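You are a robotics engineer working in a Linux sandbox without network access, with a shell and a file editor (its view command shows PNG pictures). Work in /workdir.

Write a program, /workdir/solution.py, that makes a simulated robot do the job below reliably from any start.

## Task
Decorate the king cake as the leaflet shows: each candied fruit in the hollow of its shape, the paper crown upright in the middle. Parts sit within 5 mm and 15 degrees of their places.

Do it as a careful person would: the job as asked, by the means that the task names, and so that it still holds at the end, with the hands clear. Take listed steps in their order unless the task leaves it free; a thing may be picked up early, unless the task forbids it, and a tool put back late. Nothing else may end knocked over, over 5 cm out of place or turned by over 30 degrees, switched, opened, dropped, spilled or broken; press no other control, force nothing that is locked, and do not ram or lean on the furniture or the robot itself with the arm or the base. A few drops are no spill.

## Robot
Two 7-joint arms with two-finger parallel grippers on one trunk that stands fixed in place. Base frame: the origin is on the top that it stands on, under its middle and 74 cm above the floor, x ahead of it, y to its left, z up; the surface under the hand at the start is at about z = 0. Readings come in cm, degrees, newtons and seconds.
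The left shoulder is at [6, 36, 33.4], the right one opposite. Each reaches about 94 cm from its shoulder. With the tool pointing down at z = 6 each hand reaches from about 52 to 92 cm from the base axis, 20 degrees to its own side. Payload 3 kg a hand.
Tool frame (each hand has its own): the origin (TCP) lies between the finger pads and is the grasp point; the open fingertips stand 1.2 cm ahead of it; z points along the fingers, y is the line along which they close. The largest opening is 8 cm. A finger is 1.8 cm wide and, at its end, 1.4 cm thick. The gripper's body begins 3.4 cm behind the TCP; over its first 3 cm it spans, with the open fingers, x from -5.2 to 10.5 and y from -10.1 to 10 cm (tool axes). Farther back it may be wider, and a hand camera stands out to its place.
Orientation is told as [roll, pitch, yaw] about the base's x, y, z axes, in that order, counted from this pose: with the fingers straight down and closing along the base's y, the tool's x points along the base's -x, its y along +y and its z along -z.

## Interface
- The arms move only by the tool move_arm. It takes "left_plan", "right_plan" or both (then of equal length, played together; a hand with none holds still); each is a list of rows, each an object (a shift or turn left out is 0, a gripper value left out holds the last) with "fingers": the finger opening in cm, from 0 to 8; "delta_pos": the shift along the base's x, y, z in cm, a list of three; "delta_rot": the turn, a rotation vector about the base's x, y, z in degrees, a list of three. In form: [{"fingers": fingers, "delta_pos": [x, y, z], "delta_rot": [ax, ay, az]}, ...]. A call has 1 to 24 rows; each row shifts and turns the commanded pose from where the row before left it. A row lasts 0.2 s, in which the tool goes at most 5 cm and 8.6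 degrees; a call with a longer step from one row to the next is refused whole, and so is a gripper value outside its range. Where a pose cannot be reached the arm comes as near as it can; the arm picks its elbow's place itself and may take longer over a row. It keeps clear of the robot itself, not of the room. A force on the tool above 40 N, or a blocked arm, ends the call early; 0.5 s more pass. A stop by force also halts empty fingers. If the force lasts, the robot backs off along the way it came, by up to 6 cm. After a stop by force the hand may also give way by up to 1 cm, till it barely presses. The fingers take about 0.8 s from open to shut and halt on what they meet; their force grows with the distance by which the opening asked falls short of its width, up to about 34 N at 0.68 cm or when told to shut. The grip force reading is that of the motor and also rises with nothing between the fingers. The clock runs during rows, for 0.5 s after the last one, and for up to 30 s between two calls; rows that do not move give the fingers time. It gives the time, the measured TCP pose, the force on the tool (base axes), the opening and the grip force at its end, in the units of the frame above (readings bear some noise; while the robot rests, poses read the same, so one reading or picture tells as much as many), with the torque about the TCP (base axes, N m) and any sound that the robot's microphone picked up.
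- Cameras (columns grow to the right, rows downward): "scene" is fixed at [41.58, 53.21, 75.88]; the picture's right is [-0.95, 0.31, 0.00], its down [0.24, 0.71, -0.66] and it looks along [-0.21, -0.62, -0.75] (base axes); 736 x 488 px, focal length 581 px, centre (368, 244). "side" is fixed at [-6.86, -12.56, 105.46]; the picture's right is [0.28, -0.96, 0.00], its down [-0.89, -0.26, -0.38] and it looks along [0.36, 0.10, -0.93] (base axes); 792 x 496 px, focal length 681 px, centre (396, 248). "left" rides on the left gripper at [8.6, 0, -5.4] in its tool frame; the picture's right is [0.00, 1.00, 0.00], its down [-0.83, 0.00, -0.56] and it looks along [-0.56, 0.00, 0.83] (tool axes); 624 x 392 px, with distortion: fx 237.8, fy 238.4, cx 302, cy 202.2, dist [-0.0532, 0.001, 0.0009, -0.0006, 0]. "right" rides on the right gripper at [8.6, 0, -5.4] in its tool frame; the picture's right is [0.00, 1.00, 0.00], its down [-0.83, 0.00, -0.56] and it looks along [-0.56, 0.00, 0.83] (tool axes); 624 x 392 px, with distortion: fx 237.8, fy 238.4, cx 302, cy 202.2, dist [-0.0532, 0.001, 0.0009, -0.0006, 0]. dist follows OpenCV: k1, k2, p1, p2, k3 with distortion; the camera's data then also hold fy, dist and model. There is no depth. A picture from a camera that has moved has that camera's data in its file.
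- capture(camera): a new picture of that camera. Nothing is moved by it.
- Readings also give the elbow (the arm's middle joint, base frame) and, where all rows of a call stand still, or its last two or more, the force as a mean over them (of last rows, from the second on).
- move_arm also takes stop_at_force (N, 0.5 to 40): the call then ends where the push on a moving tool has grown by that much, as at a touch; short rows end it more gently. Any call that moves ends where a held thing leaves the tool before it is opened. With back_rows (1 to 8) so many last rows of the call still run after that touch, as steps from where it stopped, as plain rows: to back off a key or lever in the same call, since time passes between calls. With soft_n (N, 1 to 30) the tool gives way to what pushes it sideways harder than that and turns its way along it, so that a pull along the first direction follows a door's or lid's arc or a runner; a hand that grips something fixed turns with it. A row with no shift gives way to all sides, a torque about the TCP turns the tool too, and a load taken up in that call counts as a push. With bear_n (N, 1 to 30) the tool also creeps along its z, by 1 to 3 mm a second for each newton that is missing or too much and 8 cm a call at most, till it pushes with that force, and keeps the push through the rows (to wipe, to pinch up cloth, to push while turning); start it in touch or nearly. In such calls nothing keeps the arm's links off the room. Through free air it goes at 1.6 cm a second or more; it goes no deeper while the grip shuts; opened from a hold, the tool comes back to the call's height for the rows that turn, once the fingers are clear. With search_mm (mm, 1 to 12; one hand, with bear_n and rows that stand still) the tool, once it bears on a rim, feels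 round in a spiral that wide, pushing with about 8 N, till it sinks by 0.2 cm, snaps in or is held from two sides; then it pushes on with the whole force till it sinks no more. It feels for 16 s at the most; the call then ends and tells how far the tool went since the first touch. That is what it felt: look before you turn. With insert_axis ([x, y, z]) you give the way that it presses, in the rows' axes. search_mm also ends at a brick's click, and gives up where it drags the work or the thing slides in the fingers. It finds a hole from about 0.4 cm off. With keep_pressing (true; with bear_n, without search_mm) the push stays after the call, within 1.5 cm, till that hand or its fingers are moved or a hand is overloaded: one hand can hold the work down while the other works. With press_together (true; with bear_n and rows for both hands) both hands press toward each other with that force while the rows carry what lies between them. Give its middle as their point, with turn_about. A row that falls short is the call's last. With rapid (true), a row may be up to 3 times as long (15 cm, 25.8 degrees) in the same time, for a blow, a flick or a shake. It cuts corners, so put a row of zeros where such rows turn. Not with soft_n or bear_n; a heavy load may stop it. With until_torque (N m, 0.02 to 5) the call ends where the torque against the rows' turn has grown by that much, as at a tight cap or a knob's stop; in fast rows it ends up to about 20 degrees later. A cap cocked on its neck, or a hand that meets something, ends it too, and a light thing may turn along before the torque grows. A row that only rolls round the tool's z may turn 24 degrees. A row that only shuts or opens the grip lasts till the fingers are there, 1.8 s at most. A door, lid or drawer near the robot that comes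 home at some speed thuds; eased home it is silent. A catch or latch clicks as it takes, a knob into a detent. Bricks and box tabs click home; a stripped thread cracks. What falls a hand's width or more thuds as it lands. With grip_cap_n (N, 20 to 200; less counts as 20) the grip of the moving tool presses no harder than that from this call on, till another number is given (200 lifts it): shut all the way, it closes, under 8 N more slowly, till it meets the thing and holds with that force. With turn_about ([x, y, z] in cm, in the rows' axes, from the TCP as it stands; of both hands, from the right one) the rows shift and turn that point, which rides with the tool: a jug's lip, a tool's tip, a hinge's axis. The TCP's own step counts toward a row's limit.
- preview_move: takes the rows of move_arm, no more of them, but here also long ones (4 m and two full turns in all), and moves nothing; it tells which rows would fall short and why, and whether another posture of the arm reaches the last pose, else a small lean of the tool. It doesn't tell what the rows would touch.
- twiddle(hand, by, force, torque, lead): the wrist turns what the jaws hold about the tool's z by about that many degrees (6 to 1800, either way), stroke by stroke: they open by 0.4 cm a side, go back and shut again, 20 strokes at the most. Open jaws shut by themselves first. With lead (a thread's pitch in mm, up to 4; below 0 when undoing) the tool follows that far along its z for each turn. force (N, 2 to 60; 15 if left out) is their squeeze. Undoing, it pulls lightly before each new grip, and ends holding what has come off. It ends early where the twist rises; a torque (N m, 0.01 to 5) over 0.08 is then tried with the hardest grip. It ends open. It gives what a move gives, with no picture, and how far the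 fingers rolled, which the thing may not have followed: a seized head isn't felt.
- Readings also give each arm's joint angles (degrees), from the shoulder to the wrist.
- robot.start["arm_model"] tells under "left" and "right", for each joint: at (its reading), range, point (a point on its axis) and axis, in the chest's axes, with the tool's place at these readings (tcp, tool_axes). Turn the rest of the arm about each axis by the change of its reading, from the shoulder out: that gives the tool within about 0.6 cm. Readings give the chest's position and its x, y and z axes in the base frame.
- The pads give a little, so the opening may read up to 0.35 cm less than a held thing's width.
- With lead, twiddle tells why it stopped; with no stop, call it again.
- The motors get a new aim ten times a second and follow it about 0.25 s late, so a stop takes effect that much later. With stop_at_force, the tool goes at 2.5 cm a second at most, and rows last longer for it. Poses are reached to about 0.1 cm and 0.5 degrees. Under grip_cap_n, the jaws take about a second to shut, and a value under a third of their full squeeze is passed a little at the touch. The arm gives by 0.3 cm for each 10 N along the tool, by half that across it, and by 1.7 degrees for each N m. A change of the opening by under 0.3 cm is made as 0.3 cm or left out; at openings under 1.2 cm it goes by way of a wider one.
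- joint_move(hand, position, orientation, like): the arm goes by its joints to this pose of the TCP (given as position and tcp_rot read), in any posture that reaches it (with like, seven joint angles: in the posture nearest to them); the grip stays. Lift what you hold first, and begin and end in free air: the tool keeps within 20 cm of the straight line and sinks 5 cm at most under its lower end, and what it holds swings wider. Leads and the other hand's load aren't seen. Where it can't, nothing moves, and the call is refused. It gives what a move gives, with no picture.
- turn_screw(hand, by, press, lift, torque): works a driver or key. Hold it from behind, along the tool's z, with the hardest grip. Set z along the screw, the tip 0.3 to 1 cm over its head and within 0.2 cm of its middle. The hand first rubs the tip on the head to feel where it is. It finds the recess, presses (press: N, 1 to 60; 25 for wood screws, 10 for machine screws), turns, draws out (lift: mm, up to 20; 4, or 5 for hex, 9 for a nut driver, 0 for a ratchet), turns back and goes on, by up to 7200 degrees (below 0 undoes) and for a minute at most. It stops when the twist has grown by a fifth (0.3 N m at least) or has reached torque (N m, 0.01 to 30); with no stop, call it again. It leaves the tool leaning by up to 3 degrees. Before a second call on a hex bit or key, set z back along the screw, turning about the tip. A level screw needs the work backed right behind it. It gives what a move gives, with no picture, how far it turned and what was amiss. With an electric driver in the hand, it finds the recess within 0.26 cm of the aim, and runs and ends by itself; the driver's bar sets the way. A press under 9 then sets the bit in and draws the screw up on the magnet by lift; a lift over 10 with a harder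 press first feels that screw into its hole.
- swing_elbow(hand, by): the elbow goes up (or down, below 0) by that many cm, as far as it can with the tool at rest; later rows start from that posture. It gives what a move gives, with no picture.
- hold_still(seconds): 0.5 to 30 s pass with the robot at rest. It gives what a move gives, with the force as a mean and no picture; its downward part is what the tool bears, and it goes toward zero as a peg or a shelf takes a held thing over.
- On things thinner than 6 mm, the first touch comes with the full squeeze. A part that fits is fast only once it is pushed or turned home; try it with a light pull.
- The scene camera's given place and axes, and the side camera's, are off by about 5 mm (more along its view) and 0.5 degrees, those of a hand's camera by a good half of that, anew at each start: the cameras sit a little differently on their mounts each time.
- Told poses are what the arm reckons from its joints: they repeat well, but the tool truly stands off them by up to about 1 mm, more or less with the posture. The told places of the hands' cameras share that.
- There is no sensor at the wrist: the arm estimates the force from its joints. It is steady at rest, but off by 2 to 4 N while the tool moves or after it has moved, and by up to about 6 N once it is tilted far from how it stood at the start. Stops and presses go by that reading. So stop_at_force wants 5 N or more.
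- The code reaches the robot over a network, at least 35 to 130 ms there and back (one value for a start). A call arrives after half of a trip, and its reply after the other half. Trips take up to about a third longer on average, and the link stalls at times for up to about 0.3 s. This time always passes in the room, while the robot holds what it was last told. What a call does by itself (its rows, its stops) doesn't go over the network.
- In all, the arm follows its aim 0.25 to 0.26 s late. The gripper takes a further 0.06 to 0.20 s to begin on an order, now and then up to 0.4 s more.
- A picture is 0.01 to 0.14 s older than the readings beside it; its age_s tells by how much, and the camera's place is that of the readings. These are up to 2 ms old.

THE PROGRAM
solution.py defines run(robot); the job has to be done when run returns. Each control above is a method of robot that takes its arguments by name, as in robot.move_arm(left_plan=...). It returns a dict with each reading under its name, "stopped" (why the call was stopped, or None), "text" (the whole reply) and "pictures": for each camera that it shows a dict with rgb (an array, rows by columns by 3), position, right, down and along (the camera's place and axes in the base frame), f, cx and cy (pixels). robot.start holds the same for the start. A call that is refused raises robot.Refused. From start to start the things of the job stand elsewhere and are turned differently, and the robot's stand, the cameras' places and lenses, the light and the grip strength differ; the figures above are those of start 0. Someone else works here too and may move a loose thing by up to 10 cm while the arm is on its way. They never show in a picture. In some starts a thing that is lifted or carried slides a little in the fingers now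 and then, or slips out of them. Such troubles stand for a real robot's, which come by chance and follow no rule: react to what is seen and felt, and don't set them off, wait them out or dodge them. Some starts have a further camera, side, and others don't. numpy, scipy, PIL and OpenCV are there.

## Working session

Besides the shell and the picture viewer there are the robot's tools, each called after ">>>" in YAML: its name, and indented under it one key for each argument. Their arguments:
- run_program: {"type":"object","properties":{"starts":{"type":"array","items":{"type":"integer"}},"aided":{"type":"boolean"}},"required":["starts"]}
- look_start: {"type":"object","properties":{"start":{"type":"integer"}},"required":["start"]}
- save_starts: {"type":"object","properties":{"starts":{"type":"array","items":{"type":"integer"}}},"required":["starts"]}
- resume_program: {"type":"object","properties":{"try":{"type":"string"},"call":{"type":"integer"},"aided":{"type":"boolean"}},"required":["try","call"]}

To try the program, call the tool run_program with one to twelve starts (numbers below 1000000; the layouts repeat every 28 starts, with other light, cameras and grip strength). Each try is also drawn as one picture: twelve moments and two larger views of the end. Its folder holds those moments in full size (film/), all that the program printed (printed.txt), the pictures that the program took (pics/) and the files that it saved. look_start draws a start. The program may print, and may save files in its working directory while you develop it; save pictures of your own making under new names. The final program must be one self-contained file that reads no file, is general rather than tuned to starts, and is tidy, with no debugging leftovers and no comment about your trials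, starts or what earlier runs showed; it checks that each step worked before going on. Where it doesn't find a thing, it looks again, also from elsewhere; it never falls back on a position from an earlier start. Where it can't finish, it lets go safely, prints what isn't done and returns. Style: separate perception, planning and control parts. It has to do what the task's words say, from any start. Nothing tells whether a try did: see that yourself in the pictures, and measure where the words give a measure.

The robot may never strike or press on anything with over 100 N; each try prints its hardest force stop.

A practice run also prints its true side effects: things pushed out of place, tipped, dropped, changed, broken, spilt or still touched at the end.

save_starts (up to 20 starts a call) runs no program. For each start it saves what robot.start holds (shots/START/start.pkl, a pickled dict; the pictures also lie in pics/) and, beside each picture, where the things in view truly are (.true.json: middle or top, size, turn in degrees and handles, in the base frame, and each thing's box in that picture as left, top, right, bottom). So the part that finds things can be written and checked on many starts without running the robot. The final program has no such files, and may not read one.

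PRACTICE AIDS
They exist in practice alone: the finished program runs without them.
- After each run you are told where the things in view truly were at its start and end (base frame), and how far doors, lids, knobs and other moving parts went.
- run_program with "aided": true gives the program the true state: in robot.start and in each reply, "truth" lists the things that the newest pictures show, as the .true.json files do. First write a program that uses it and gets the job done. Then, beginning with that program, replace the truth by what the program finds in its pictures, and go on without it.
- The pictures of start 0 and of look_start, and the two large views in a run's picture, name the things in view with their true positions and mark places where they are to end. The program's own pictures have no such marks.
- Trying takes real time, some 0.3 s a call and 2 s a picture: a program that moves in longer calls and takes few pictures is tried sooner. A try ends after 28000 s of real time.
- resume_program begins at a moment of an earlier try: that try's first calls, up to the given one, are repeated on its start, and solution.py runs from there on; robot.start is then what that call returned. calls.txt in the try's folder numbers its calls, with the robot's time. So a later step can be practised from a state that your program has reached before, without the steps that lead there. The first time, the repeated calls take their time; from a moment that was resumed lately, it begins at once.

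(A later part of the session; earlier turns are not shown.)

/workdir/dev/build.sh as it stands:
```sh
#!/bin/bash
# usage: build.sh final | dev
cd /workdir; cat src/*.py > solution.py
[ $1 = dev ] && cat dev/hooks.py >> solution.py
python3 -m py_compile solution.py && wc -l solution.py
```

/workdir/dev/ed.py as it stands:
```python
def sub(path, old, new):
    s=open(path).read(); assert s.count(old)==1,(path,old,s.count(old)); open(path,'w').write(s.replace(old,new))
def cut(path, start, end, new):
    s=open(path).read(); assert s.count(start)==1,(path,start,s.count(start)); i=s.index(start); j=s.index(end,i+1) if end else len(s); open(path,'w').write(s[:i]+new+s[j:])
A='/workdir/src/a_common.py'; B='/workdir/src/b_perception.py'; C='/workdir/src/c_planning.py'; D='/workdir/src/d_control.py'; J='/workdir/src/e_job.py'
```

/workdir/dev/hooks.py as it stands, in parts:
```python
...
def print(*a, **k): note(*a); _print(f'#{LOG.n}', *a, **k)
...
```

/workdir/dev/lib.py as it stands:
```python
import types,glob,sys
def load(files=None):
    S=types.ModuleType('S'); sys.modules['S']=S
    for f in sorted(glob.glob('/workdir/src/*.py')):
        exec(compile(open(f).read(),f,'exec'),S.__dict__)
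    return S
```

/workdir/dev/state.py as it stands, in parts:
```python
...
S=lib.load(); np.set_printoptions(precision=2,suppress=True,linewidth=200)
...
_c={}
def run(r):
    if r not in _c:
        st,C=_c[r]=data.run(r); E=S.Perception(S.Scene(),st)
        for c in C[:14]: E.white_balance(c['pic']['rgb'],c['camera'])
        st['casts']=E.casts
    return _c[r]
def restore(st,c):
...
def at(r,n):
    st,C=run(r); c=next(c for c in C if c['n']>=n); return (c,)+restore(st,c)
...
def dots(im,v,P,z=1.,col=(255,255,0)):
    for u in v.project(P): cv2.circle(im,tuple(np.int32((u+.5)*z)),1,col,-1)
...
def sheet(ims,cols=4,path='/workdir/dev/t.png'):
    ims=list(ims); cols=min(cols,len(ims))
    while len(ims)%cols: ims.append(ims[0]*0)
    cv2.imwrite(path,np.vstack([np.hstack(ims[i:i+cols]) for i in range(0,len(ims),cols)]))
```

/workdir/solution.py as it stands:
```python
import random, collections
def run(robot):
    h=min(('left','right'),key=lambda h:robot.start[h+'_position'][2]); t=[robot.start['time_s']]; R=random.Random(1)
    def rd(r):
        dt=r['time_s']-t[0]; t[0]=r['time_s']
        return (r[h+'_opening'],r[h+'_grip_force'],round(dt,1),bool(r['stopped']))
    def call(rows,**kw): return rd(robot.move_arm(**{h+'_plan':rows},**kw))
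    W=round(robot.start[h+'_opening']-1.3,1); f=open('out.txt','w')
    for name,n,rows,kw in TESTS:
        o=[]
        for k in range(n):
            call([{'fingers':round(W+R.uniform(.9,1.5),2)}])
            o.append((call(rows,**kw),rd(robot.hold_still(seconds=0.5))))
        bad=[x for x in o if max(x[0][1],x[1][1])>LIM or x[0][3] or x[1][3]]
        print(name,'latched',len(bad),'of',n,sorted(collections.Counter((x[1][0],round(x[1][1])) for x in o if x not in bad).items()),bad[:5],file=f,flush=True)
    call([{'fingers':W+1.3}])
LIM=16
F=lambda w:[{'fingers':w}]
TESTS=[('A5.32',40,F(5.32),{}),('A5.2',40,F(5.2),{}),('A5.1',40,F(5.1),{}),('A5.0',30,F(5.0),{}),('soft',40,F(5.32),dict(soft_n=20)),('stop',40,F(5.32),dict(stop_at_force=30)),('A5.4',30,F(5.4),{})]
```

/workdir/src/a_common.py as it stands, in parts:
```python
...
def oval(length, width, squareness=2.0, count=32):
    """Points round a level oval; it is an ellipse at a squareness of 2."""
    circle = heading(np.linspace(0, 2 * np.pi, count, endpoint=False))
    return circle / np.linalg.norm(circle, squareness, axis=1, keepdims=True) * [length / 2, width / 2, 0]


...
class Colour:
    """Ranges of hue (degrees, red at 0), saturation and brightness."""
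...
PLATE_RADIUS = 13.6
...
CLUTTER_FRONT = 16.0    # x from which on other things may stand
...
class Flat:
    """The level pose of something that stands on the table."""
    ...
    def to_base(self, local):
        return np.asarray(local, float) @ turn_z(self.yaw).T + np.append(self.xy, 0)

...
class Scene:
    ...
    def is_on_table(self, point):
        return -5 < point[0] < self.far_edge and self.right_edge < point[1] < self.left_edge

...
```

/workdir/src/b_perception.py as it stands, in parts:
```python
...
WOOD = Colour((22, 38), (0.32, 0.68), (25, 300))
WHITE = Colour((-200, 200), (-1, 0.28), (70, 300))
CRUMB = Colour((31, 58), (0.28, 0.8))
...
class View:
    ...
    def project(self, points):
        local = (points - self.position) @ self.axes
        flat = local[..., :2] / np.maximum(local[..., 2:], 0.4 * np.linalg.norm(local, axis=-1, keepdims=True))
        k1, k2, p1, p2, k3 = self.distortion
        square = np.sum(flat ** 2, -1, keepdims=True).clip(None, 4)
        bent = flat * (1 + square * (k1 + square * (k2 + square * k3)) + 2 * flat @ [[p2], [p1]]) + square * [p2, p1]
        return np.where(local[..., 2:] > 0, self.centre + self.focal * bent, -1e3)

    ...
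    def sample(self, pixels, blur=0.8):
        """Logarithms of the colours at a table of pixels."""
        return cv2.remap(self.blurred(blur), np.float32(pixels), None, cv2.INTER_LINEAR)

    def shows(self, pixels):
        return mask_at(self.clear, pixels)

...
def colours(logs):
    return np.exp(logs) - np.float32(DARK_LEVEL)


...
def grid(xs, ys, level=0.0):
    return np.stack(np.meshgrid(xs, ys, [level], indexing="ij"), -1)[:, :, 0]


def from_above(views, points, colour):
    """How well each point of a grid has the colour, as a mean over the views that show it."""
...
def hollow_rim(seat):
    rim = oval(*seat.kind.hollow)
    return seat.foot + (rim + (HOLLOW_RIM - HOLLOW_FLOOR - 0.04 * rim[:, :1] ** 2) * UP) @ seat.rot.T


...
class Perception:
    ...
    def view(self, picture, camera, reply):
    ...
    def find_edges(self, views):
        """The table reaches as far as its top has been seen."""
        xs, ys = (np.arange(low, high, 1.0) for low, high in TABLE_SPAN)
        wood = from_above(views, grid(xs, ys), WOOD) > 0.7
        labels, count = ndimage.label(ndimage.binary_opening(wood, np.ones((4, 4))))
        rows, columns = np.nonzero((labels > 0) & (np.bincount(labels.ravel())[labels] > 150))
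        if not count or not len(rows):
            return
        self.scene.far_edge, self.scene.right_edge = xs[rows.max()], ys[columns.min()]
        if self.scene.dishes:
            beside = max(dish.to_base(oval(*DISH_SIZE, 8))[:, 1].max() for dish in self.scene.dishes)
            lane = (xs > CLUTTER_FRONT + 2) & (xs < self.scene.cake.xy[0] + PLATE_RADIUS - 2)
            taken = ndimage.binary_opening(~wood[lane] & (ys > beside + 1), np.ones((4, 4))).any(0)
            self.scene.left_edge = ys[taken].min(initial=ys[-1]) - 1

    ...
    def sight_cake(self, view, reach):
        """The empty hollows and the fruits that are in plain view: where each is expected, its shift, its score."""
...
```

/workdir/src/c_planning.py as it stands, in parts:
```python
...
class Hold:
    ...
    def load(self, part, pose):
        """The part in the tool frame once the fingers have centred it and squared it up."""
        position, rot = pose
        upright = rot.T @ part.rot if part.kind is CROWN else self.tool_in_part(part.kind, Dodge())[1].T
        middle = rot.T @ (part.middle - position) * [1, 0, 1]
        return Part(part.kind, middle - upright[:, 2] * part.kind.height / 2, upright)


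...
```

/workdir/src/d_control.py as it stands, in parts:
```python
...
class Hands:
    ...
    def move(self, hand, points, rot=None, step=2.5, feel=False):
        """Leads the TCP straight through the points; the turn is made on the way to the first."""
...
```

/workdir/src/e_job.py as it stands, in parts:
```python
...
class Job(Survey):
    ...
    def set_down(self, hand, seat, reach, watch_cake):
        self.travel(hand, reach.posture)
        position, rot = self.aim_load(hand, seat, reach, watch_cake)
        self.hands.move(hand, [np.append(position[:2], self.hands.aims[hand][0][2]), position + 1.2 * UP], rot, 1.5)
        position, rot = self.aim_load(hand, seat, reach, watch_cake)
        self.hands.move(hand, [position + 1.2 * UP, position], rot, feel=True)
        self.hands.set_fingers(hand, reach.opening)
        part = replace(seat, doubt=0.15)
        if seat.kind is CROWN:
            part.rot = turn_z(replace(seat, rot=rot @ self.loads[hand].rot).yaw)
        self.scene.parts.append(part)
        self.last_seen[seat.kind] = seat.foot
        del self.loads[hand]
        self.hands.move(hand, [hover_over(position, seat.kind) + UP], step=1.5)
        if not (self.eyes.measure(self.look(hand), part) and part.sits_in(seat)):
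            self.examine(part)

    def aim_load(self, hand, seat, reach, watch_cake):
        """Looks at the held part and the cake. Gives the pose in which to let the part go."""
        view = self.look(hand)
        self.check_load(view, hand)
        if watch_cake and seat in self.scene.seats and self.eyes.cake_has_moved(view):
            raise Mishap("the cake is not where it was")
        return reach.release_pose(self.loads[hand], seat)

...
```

```bash
cd /workdir/dev; cat > /tmp/le2.py <<'EOF'
import pickle,glob,numpy as np
from state import *
np.set_printoptions(precision=1,suppress=True,linewidth=200)
for r in sorted(glob.glob('/workdir/runs/0[23]*')):
    try: D=pickle.load(open(r+'/log.pkl','rb'))
    except Exception: continue
    if 'end' not in D or len(D['log'])<100: continue
    s=D['end']; cy=s['cake'][0][1]
    beside=max(S.Flat(*d).to_base(S.oval(*S.DISH_SIZE,8))[:,1].max() for d in s['dishes'])
    ph=[]; seen=set()
    for e in D['log']:
        for n,f,R,d in e.get('scene',{}).get('parts',[]):
            k=(n,round(f[0]/3)*3,round(f[1]/3)*3)
            if f[1]>cy+40 and k not in seen: seen.add(k); ph.append((e['n']-1,n[:3],round(f[1]-cy)))
    print(r[14:],'beside',round(beside-cy),'left',round(s['edges'][2]-cy),ph)
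EOF
OMP_NUM_THREADS=1 PYTHONPATH=.:$PYTHONPATH python3 /tmp/le2.py; ls ../shots | wc -l; cat data.py | head -60
```

```text
021_start59 beside 37 left 45 []
021_start65 beside 35 left 55 [(35, 'ora', 53), (46, 'ora', 53)]
021_start67 beside 39 left 55 [(37, 'ora', 53), (217, 'ora', 52)]
021_start75 beside 37 left 53 [(26, 'ora', 53)]
021_start77 beside 40 left 54 [(62, 'ora', 53), (116, 'ora', 53)]
021_start79 beside 41 left 52 []
029_start57 beside 36 left 51 []
029_start58 beside 37 left 45 []
029_start60 beside 37 left 53 [(188, 'ora', 53)]
029_start61 beside 34 left 45 []
029_start62 beside 38 left 51 []
029_start63 beside 39 left 48 []
029_start64 beside 37 left 53 [(80, 'ora', 53)]
029_start66 beside 35 left 52 []
032_start103 beside 37 left 54 [(32, 'ora', 52)]
032_start56 beside 35 left 47 []
032_start68 beside 36 left 60 [(32, 'ora', 53)]
032_start69 beside 41 left 52 []
032_start70 beside 38 left 48 []
032_start71 beside 38 left 52 []
032_start72 beside 36 left 60 [(33, 'ora', 52), (74, 'ora', 52), (269, 'pap', 56)]
032_start73 beside 33 left 52 [(121, 'ora', 40)]
032_start74 beside 32 left 60 [(34, 'ora', 52), (280, 'ora', 55), (298, 'ora', 54), (341, 'ora', 58), (353, 'ora', 55), (377, 'ora', 56), (387, 'ora', 58)]
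032_start76 beside 41 left 52 []
032_start78 beside 35 left 53 [(33, 'ora', 52)]
032_start87 beside 37 left 52 []
28
import pickle,glob,cv2,json,numpy as np
def run(name):
    D=pickle.load(open(f'/workdir/runs/{name}/log.pkl','rb')); L=D['log']; st=dict(D['start'])
    fs=sorted(glob.glob(f'/workdir/runs/{name}/pics/*.png'),key=lambda f:int(f.split('/')[-1].split('_')[0]))
    def pic(f):
        d=json.load(open(f[:-4]+'.json')); d={k:(np.array(v) if isinstance(v,list) else v) for k,v in d.items()}; d['rgb']=cv2.imread(f)[:,:,::-1].copy(); return d
    st['pictures']={f.split('_')[-1][:-4]:pic(f) for f in fs if '/000_' in f}
    if not st['pictures']: st['pictures']=run.base['pictures']  # resumed
    run.base=st
    fs=[f for f in fs if '/000_' not in f]; caps=[e for e in L if e['name']=='capture']
    if len(fs)>len(caps): fs=fs[-len(caps):]
    for e,f in zip(caps,fs):
        assert f.endswith(e['kw']['camera']+'.png'),(f,e['n'])
        e['file']=f; e['camera']=e['kw']['camera']; e['pic']=dict(e['cam'],rgb=cv2.imread(f)[:,:,::-1].copy())
        e['where']='/'.join(x for x in e['stack'] if x not in('run','call','f','do_step','picture','look'))
    return st,caps[:len(fs)]
```

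```bash
cd /workdir/dev; cat > /tmp/le3.py <<'EOF'
from state import *
rows=[]
for r in ['032_start74','032_start68','032_start72','021_start67','029_start58']:
    st,C=run(r)
    sv=[c for c in C if 'survey' in c['stack'] and c['camera'] in S.HANDS]
    c,sc,E,v=at(r,sv[-1]['n']+1)
    views=[E.view(st['pictures'][h],h,st) for h in S.HANDS]+[E.view(c['pic'],c['camera'],c['read']) for c in sv]
    cy=sc.cake.xy[1]
    xs=np.arange(10,50,.25); ys=np.arange(cy+30,cy+75,.25); P=S.grid(xs,ys)
    ims=[]
    for v in views:
        px=v.project(P); sh=v.shows(px)
        if sh[30:130,70:110].mean()>.5: ims.append(np.uint8(np.clip(S.colours(v.sample(px)),0,255)*sh[...,None])[:,:,::-1])
    w=S.from_above(views,P,S.WOOD)
    ims=ims[:7]+[ims[0]*0]*(7-len(ims))+[np.uint8(w*255)[...,None].repeat(3,2)]
    rows.append(np.hstack(ims))
cv2.imwrite('t.png',np.vstack(rows))
EOF
OMP_NUM_THREADS=1 PYTHONPATH=.:$PYTHONPATH python3 /tmp/le3.py
```

```text
(no output)
```

View /workdir/dev/t.png

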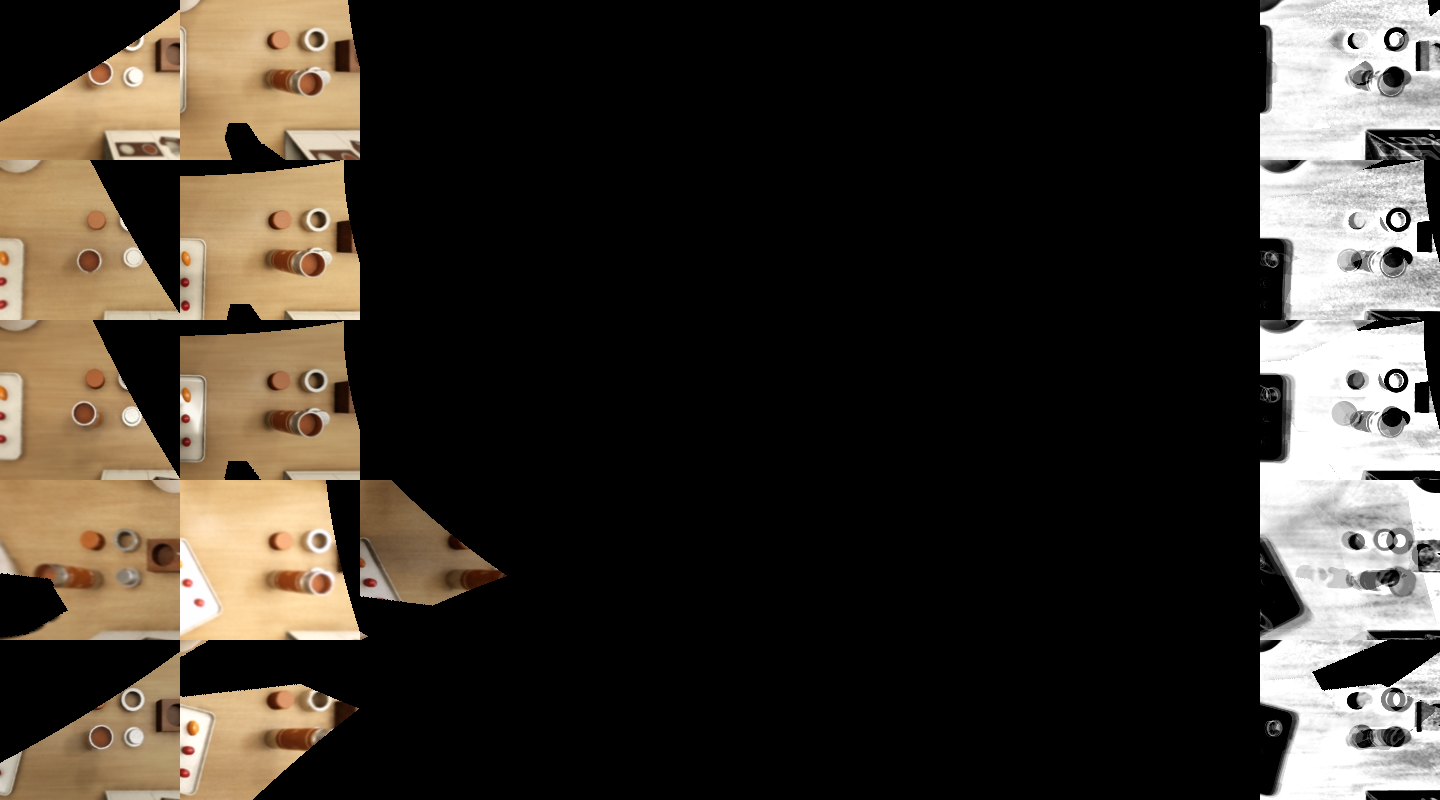

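```bash
cd /workdir/dev; cat > /tmp/le4.py <<'EOF'
from state import *
import glob,state
from scipy import ndimage
for r in sorted(glob.glob('/workdir/runs/0[23]*')):
    r=r[14:]
    if r[:3] not in ('021','029','032'): continue
    st,C=run(r)
    sv=[c for c in C if 'survey' in c['stack'] and c['camera'] in S.HANDS]
    c,sc,E,v=at(r,sv[-1]['n']+1)
    views=[E.view(st['pictures'][h],h,st) for h in S.HANDS]+[E.view(c['pic'],c['camera'],c['read']) for c in sv]
    cy=sc.cake.xy[1]
    xs, ys = (np.arange(low, high, 1.0) for low, high in S.TABLE_SPAN)
    beside = max(dish.to_base(S.oval(*S.DISH_SIZE, 8))[:, 1].max() for dish in sc.dishes)
    lane = (xs > S.CLUTTER_FRONT + 2) & (xs < sc.cake.xy[0] + S.PLATE_RADIUS - 2)
    out=[]
    for col,th,k in ((S.WOOD,.7,4),(S.Colour((26,44),(0.25,0.7),(25,300)),.7,4),(S.Colour((28,44),(0.25,0.7),(25,300)),.7,4),(S.Colour((28,44),(0.25,0.7),(25,300)),.6,3),(S.Colour((26,44),(0.25,0.7),(25,300)),.6,3),(S.Colour((28,44),(0.25,0.7),(25,300)),.5,3)):
        wood=S.from_above(views,S.grid(xs,ys),col)>th
        taken = ndimage.binary_opening(~wood[lane] & (ys > beside + 1), np.ones((k, k))).any(0)
        out.append(round(ys[taken].min(initial=ys[-1]) - 1-cy))
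    print(r,round(beside-cy),out); state._c.clear()
EOF
OMP_NUM_THREADS=1 PYTHONPATH=.:$PYTHONPATH python3 /tmp/le4.py
```

```text
021_start59 37 [45, 45, 45, 44, 44, 44]
021_start65 35 [55, 52, 51, 51, 52, 52]
021_start67 39 [54, 54, 51, 51, 51, 51]
021_start75 37 [53, 52, 52, 52, 52, 52]
021_start77 40 [63, 54, 53, 51, 51, 51]
021_start79 41 [59, 52, 52, 51, 51, 51]
029_start57 36 [51, 51, 51, 51, 51, 51]
029_start58 37 [45, 45, 45, 44, 44, 44]
029_start60 37 [53, 52, 52, 52, 52, 52]
029_start61 34 [45, 45, 45, 44, 44, 44]
029_start62 38 [51, 51, 51, 51, 51, 51]
029_start63 39 [48, 48, 48, 46, 46, 46]
029_start64 37 [52, 52, 52, 51, 52, 52]
029_start66 35 [53, 52, 52, 51, 52, 52]
032_start103 37 [54, 54, 52, 51, 51, 51]
032_start56 35 [47, 47, 47, 51, 51, 51]
032_start68 36 [60, 52, 52, 51, 52, 52]
032_start69 41 [52, 52, 52, 52, 52, 52]
032_start70 38 [48, 48, 48, 46, 46, 46]
032_start71 38 [51, 52, 51, 51, 51, 51]
032_start72 36 [60, 51, 51, 51, 51, 51]
032_start73 33 [52, 52, 52, 51, 51, 51]
032_start74 32 [60, 53, 52, 51, 51, 51]
032_start76 41 [52, 52, 52, 52, 52, 52]
032_start78 35 [53, 52, 52, 51, 52, 51]
032_start87 37 [52, 52, 52, 51, 52, 51]
```

```bash
cd /workdir/dev; python3 - <<'EOF'
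from ed import *
sub(B,'''WHITE = Colour''','''BARE_WOOD = Colour((28, 44), (0.25, 0.7), (25, 300))        # to tell it from brown things that stand on it
WHITE = Colour''')
sub(B,'''            taken = ndimage.binary_opening(~wood[lane] & (ys > beside + 1), np.ones((4, 4))).any(0)
''','''            bare = from_above(views, grid(xs[lane], ys), BARE_WOOD) > 0.7
            taken = ndimage.binary_opening(~bare & (ys > beside + 1), np.ones((4, 4))).any(0)
''')
sub(B,'''            lane = (xs > CLUTTER_FRONT + 2) & (xs < self.scene.cake.xy[0] + PLATE_RADIUS - 2)
''','''            lane = xs[(xs > CLUTTER_FRONT + 2) & (xs < self.scene.cake.xy[0] + PLATE_RADIUS - 2)]
''')
sub(B,'grid(xs[lane], ys)','grid(lane, ys)')
sub(A,'self.right_edge < point[1] < self.left_edge','self.right_edge < point[1] < self.left_edge - 2')
EOF
cat > /tmp/cm.py <<'EOF'
from state import *
ims=[]
for r,n in (('032_start69',85),('032_start70',96),('032_start71',69),('032_start71',282),('032_start72',106),('032_start72',166)):
    st,C=run(r); c=[c for c in C if c['n']<=n and 'aim_load' in c['stack']][-1]
    sc,E,v=restore(st,c)
    m=E.sight_cake(v,0.6)
    print(r,c['n'],c['read'][c['camera']+'_position'],[(np.round(s[:2],2).tolist(),round(float(q),2)) for _,s,q in m], [t['centre'] for t in c['truth'] if t['name']=='king cake'],sc.cake.xy)
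    im=np.clip(S.colours(v.logs[0]),0,255).astype(np.uint8)[:,:,::-1].copy()
    for s in sc.seats[:-1]: dots(im,v,S.hollow_rim(s))
    for p,_,_ in m: cv2.circle(im,tuple(np.int32(v.project(p))),4,(0,0,255),-1)
    ims.append(im)
sheet(ims,3)
EOF
OMP_NUM_THREADS=1 PYTHONPATH=.:$PYTHONPATH python3 /tmp/cm.py
```

```text
032_start69 83 [25.62, -17.98, 8.32] [([0.46, -0.22], 0.34), ([-0.13, -0.32], 0.28), ([0.26, 0.0], 0.12), ([-0.2, 0.27], 0.07), ([0.42, 0.21], 0.34)] [[33.7, -18.0, 2.8]] [ 33.79 -18.03]
032_start70 94 [25.52, 1.95, 8.35] [([0.42, 0.15], 0.33), ([-0.03, -0.37], 0.24), ([0.37, 0.03], 0.12), ([-0.2, 0.27], 0.04)] [[33.7, 2.0, 2.8]] [33.71  1.97]
032_start71 67 [37.95, -5.03, 8.14] [([0.3, -0.21], 0.35), ([0.22, -0.13], 0.35), ([-0.08, -0.2], 0.17), ([-0.08, -0.5], 0.21), ([0.07, -0.3], 0.24), ([0.22, -0.45], 0.12), ([0.13, -0.33], 0.3)] [[33.7, 2.0, 2.8]] [33.77  2.04]
032_start71 280 [33.86, 2.13, 7.15] [([-0.16, -0.27], 0.42), ([0.0, -0.46], 0.61), ([0.02, 0.31], 0.18), ([-0.44, -0.02], 0.41)] [[33.7, 2.0, 2.8]] [33.77  2.04]
032_start72 104 [41.91, 2.06, 8.34] [([0.05, 0.04], 0.53), ([-0.18, -0.15], 0.16), ([0.2, -0.48], 0.28), ([0.32, 0.11], 0.21)] [[33.7, 2.0, 2.8]] [33.72  1.99]
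032_start72 164 [29.57, -5.11, 8.31] [([0.01, -0.35], 0.33), ([-0.13, 0.5], 0.14), ([-0.35, -0.03], 0.21)] [[33.7, 2.0, 2.8]] [33.72  1.99]
```

View /workdir/dev/t.png

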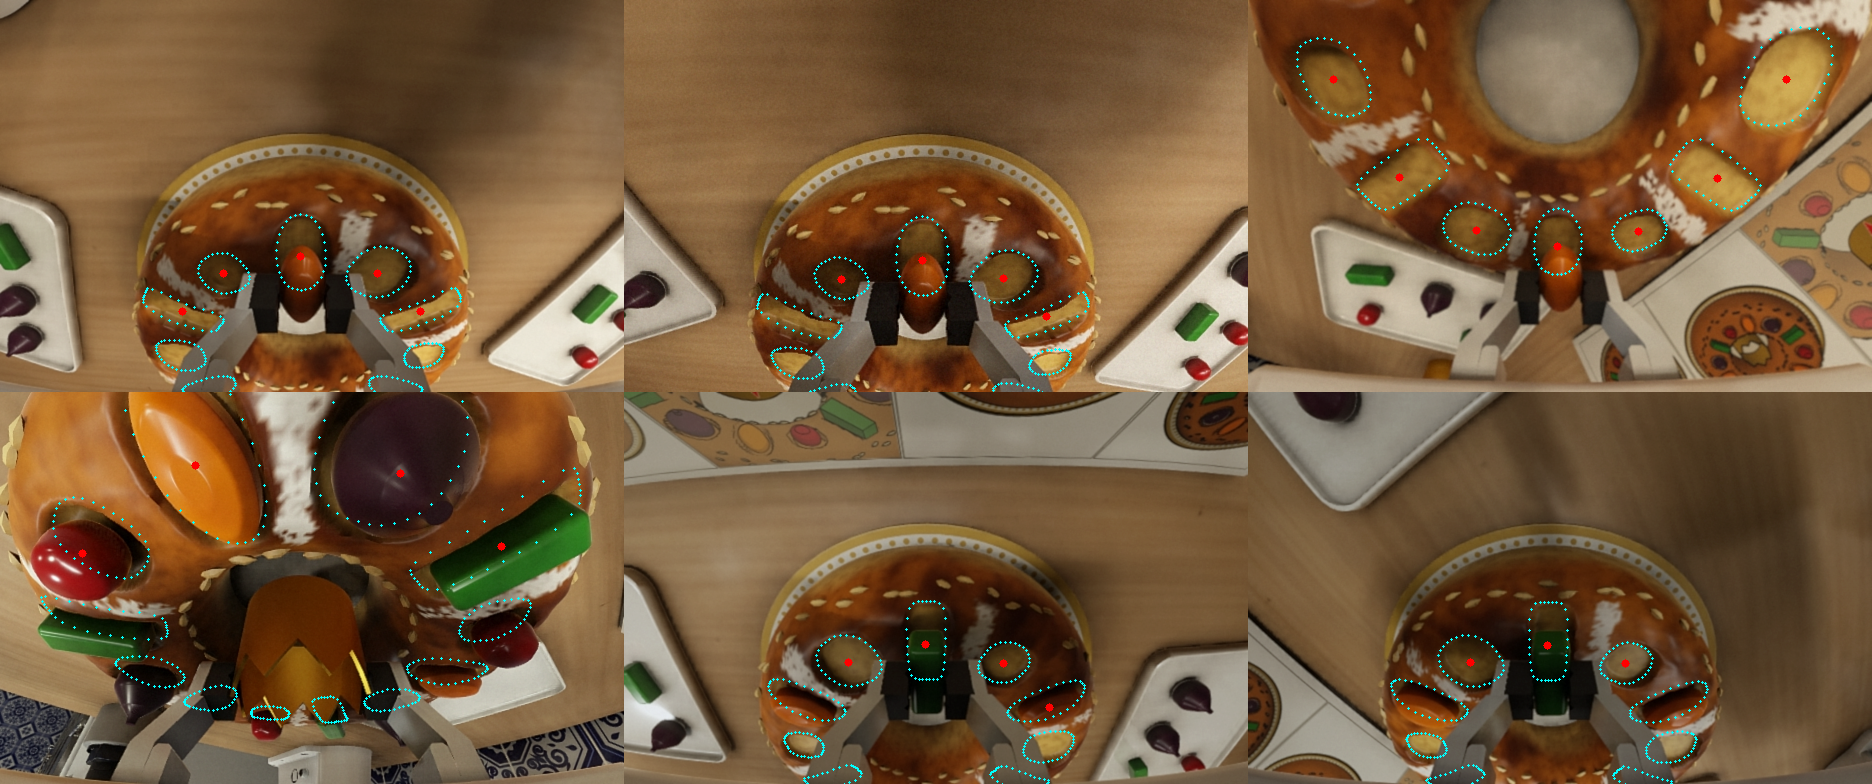

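```bash
cd /workdir/dev; cat > /tmp/mv.py <<'EOF'
import pickle,glob,numpy as np
for r in sorted(glob.glob('/workdir/runs/*')):
    try: D=pickle.load(open(r+'/log.pkl','rb')); L=D['log']
    except Exception: continue
    if len(L)<100: continue
    cake=[t['centre'][:2] for e in L for t in (e.get('truth') or []) if t['name']=='king cake']
    dish=[t['centre'][:2] for e in L for t in (e.get('truth') or []) if t['name']=='fruit dish']
    if not cake: continue
    ds={(round(x/2),round(y/2)) for x,y in dish}
    nw=[n for n,t in D['notes'] if 'not where it was' in t and 'cake' not in t][:3]
    print(r[14:],np.ptp(cake,axis=0).round(1),len(ds),nw,end=' | ')
EOF
python3 /tmp/mv.py
```

```text
Traceback (most recent call last):
  File "/tmp/mv.py", line 10, in <module>
    nw=[n for n,t in D['notes'] if 'not where it was' in t and 'cake' not in t][:3]
                     ~^^^^^^^^^
KeyError: 'notes'
```

```bash
cd /workdir/dev; sed -i "s/D\['notes'\]/D.get('notes',[])/" /tmp/mv.py; python3 /tmp/mv.py
```

```text
009_start0 [0. 0.] 2 [] | 013_start0 [0. 0.] 2 [] | 013_start1 [0. 0.] 2 [] | 013_start18 [0. 0.] 2 [] | 013_start9 [0. 0.] 2 [] | 014_start28 [0. 0.] 2 [171, 196, 203] | 014_start31 [0. 0.] 2 [56] | 014_start37 [0. 0.] 2 [] | 014_start49 [0.6 0.2] 2 [] | 021_start59 [0. 0.] 2 [324] | 021_start65 [0. 0.] 2 [43] | 021_start67 [0. 0.] 2 [86] | 021_start75 [0. 0.] 2 [] | 021_start77 [0. 0.] 2 [] | 021_start79 [0. 0.] 2 [] | 029_start57 [0. 0.] 2 [] | 029_start58 [0. 0.] 2 [] | 029_start60 [0. 0.] 2 [] | 029_start61 [0. 0.] 2 [] | 029_start62 [0. 0.] 2 [] | 029_start63 [0. 0.] 2 [] | 029_start64 [0. 0.] 2 [] | 029_start66 [0. 0.] 2 [99] | 032_start103 [0. 0.] 2 [] | 032_start56 [0. 0.] 2 [41] | 032_start68 [0. 0.] 2 [] | 032_start69 [0. 0.] 2 [372] | 032_start70 [0.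 0.] 2 [80] | 032_start71 [0. 0.] 2 [] | 032_start72 [0. 0.] 2 [] | 032_start73 [0. 0.] 2 [] | 032_start74 [0. 0.] 2 [350, 359, 368] | 032_start76 [0. 0.] 2 [] | 032_start78 [0. 0.] 2 [] | 032_start87 [0. 0.] 2 [] | 
```

```bash
cd /workdir/dev; python3 - <<'EOF'
from ed import *
sub(J,'''        position, rot = self.aim_load(hand, seat, reach, watch_cake)
        self.hands.move(hand, [position + 1.2''','''        position, rot = self.aim_load(hand, seat, reach, watch_cake=False)
        self.hands.move(hand, [position + 1.2''')
EOF
cat > /tmp/sl.py <<'EOF'
import pickle,glob,numpy as np
for r in sorted(glob.glob('/workdir/runs/*')):
    try: D=pickle.load(open(r+'/log.pkl','rb')); L=D['log']
    except Exception: continue
    if len(L)<100: continue
    ev=[]
    for i,e in enumerate(L):
        s=(e.get('read') or {}).get('stopped') or ''
        if e['name']!='capture' and 'left the tool' in s:
            h=e['kw'].get('hand') or next(k for k in e['kw'] if k.endswith('_plan'))[:-5]
            ld=e.get('scene',{}).get('loads',{}).get(h)
            ev.append((e['n'],e['name'][:5],e['stack'][-5:-3],ld and ld[0][:5],np.round(e['read'][h+'_position']).tolist(),e['read'][h+'_opening'],e['read'][h+'_grip_force']))
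    sl=[(n,t[14:50]) for n,t in D.get('notes',[]) if 'slipped' in t or 'lost its' in t]
    if ev or sl: print(r[14:],np.round(D['end']['cake'][0]) if 'end' in D else '',*ev,sl,sep='\n   ')
EOF
python3 /tmp/sl.py
```

```text
009_start0
   
   (69, 'move_', ['pick_up', 'f'], None, [38.0, 15.0, 2.0], 1.71, 29.3)
   []
013_start0
   
   (37, 'move_', ['do_step', 'pick_up'], None, [25.0, 19.0, 2.0], 1.9, 3.2)
   (104, 'move_', ['do_step', 'pick_up'], None, [38.0, 15.0, 2.0], 1.67, 32.3)
   []
013_start1
   
   (31, 'move_', ['do_step', 'pick_up'], None, [20.0, 23.0, 2.0], 1.9, 3.7)
   []
013_start9
   
   (33, 'move_', ['do_step', 'pick_up'], None, [32.0, -70.0, 2.0], 1.67, 31.8)
   []
014_start31
   [34.  2.]
   (261, 'move_', ['do_step', 'bring'], 'cherr', [28.0, -26.0, 3.0], 2.0, 2.1)
   (296, 'move_', ['do_step', 'bring'], 'cherr', [25.0, 32.0, 4.0], 2.0, 2.2)
   (317, 'move_', ['pick_up', 'f'], None, [9.0, -15.0, 4.0], 5.1, 13.2)
   []
014_start37
   [ 34. -38.]
   (47, 'move_', ['do_step', 'bring'], 'orang', [32.0, -70.0, 5.0], 1.72, 30.3)
   (63, 'move_', ['pick_up', 'f'], None, [29.0, -8.0, 2.0], 1.89, 3.4)
   (159, 'joint', ['f', 'set_down'], 'fig', [33.0, -43.0, 12.0], 2.65, 4.8)
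   (177, 'move_', ['pick_up', 'f'], None, [31.0, -64.0, 2.0], 2.29, 18.4)
   (242, 'move_', ['do_step', 'bring'], 'cherr', [39.0, -9.0, 3.0], 1.64, 20.3)
   (256, 'move_', ['pick_up', 'f'], None, [27.0, -72.0, 2.0], 2.9, 0.1)
   (276, 'move_', ['pick_up', 'f'], None, [34.0, -9.0, 2.0], 1.57, 20.6)
   [(179, 'the fig has slipped out of the finge'), (244, 'the cherry has slipped out of the fi'), (278, 'the cherry has slipped out of the fi')]
014_start49
   [ 34. -48.]
   (180, 'move_', ['do_step', 'bring'], 'orang', [29.0, -14.0, 5.0], 1.92, 3.6)
   [(1232, 'the paper crown has slipped out of t')]
021_start59
   [34.  2.]
   (175, 'move_', ['pick_up', 'f'], None, [39.0, -19.0, 2.0], 2.07, 20.5)
   []
021_start77
   [ 34. -48.]
   (248, 'move_', ['pick_up', 'f'], None, [12.0, -80.0, 4.0], 4.88, 21.7)
   [(250, 'the paper crown has slipped out of t')]
021_start79
   [29. -3.]
   (322, 'move_', ['pick_up', 'f'], None, [29.0, -28.0, 4.0], 5.32, 5.9)
   []
029_start61
   [34.  2.]
   (266, 'move_', ['pick_up', 'move'], 'paper', [44.0, -27.0, 4.0], 5.32, 0.6)
   []
029_start66
   [34.  2.]
   (302, 'move_', ['pick_up', 'f'], None, [26.0, -44.0, 4.0], 4.94, 18.2)
   []
032_start69
   [ 34. -18.]
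   [(214, 'the cherry has slipped out of the fi')]
032_start71
   [34.  2.]
   (273, 'move_', ['pick_up', 'move'], 'paper', [39.0, -38.0, 5.0], 5.32, 5.9)
   []
032_start72
   [34.  2.]
   (125, 'move_', ['pick_up', 'move'], 'pumpk', [22.0, -21.0, 11.0], 1.19, 0.1)
   [(125, 'the left hand has lost its part.')]
032_start73
   [34. -3.]
   (322, 'move_', ['pick_up', 'f'], None, [50.0, -42.0, 4.0], 4.99, 19.2)
   [(324, 'the paper crown has slipped out of t')]
032_start87
   [34.  2.]
   (252, 'move_', ['pick_up', 'f'], None, [28.0, -27.0, 2.0], 1.35, 26.1)
   (333, 'move_', ['pick_up', 'move'], 'paper', [9.0, -15.0, 12.0], 5.28, 0.0)
   [(254, 'the cherry has slipped out of the fi'), (333, 'the left hand has lost its part.')]
```

```bash
cd /workdir; dev/build.sh dev
```

```text
2082 solution.py
```

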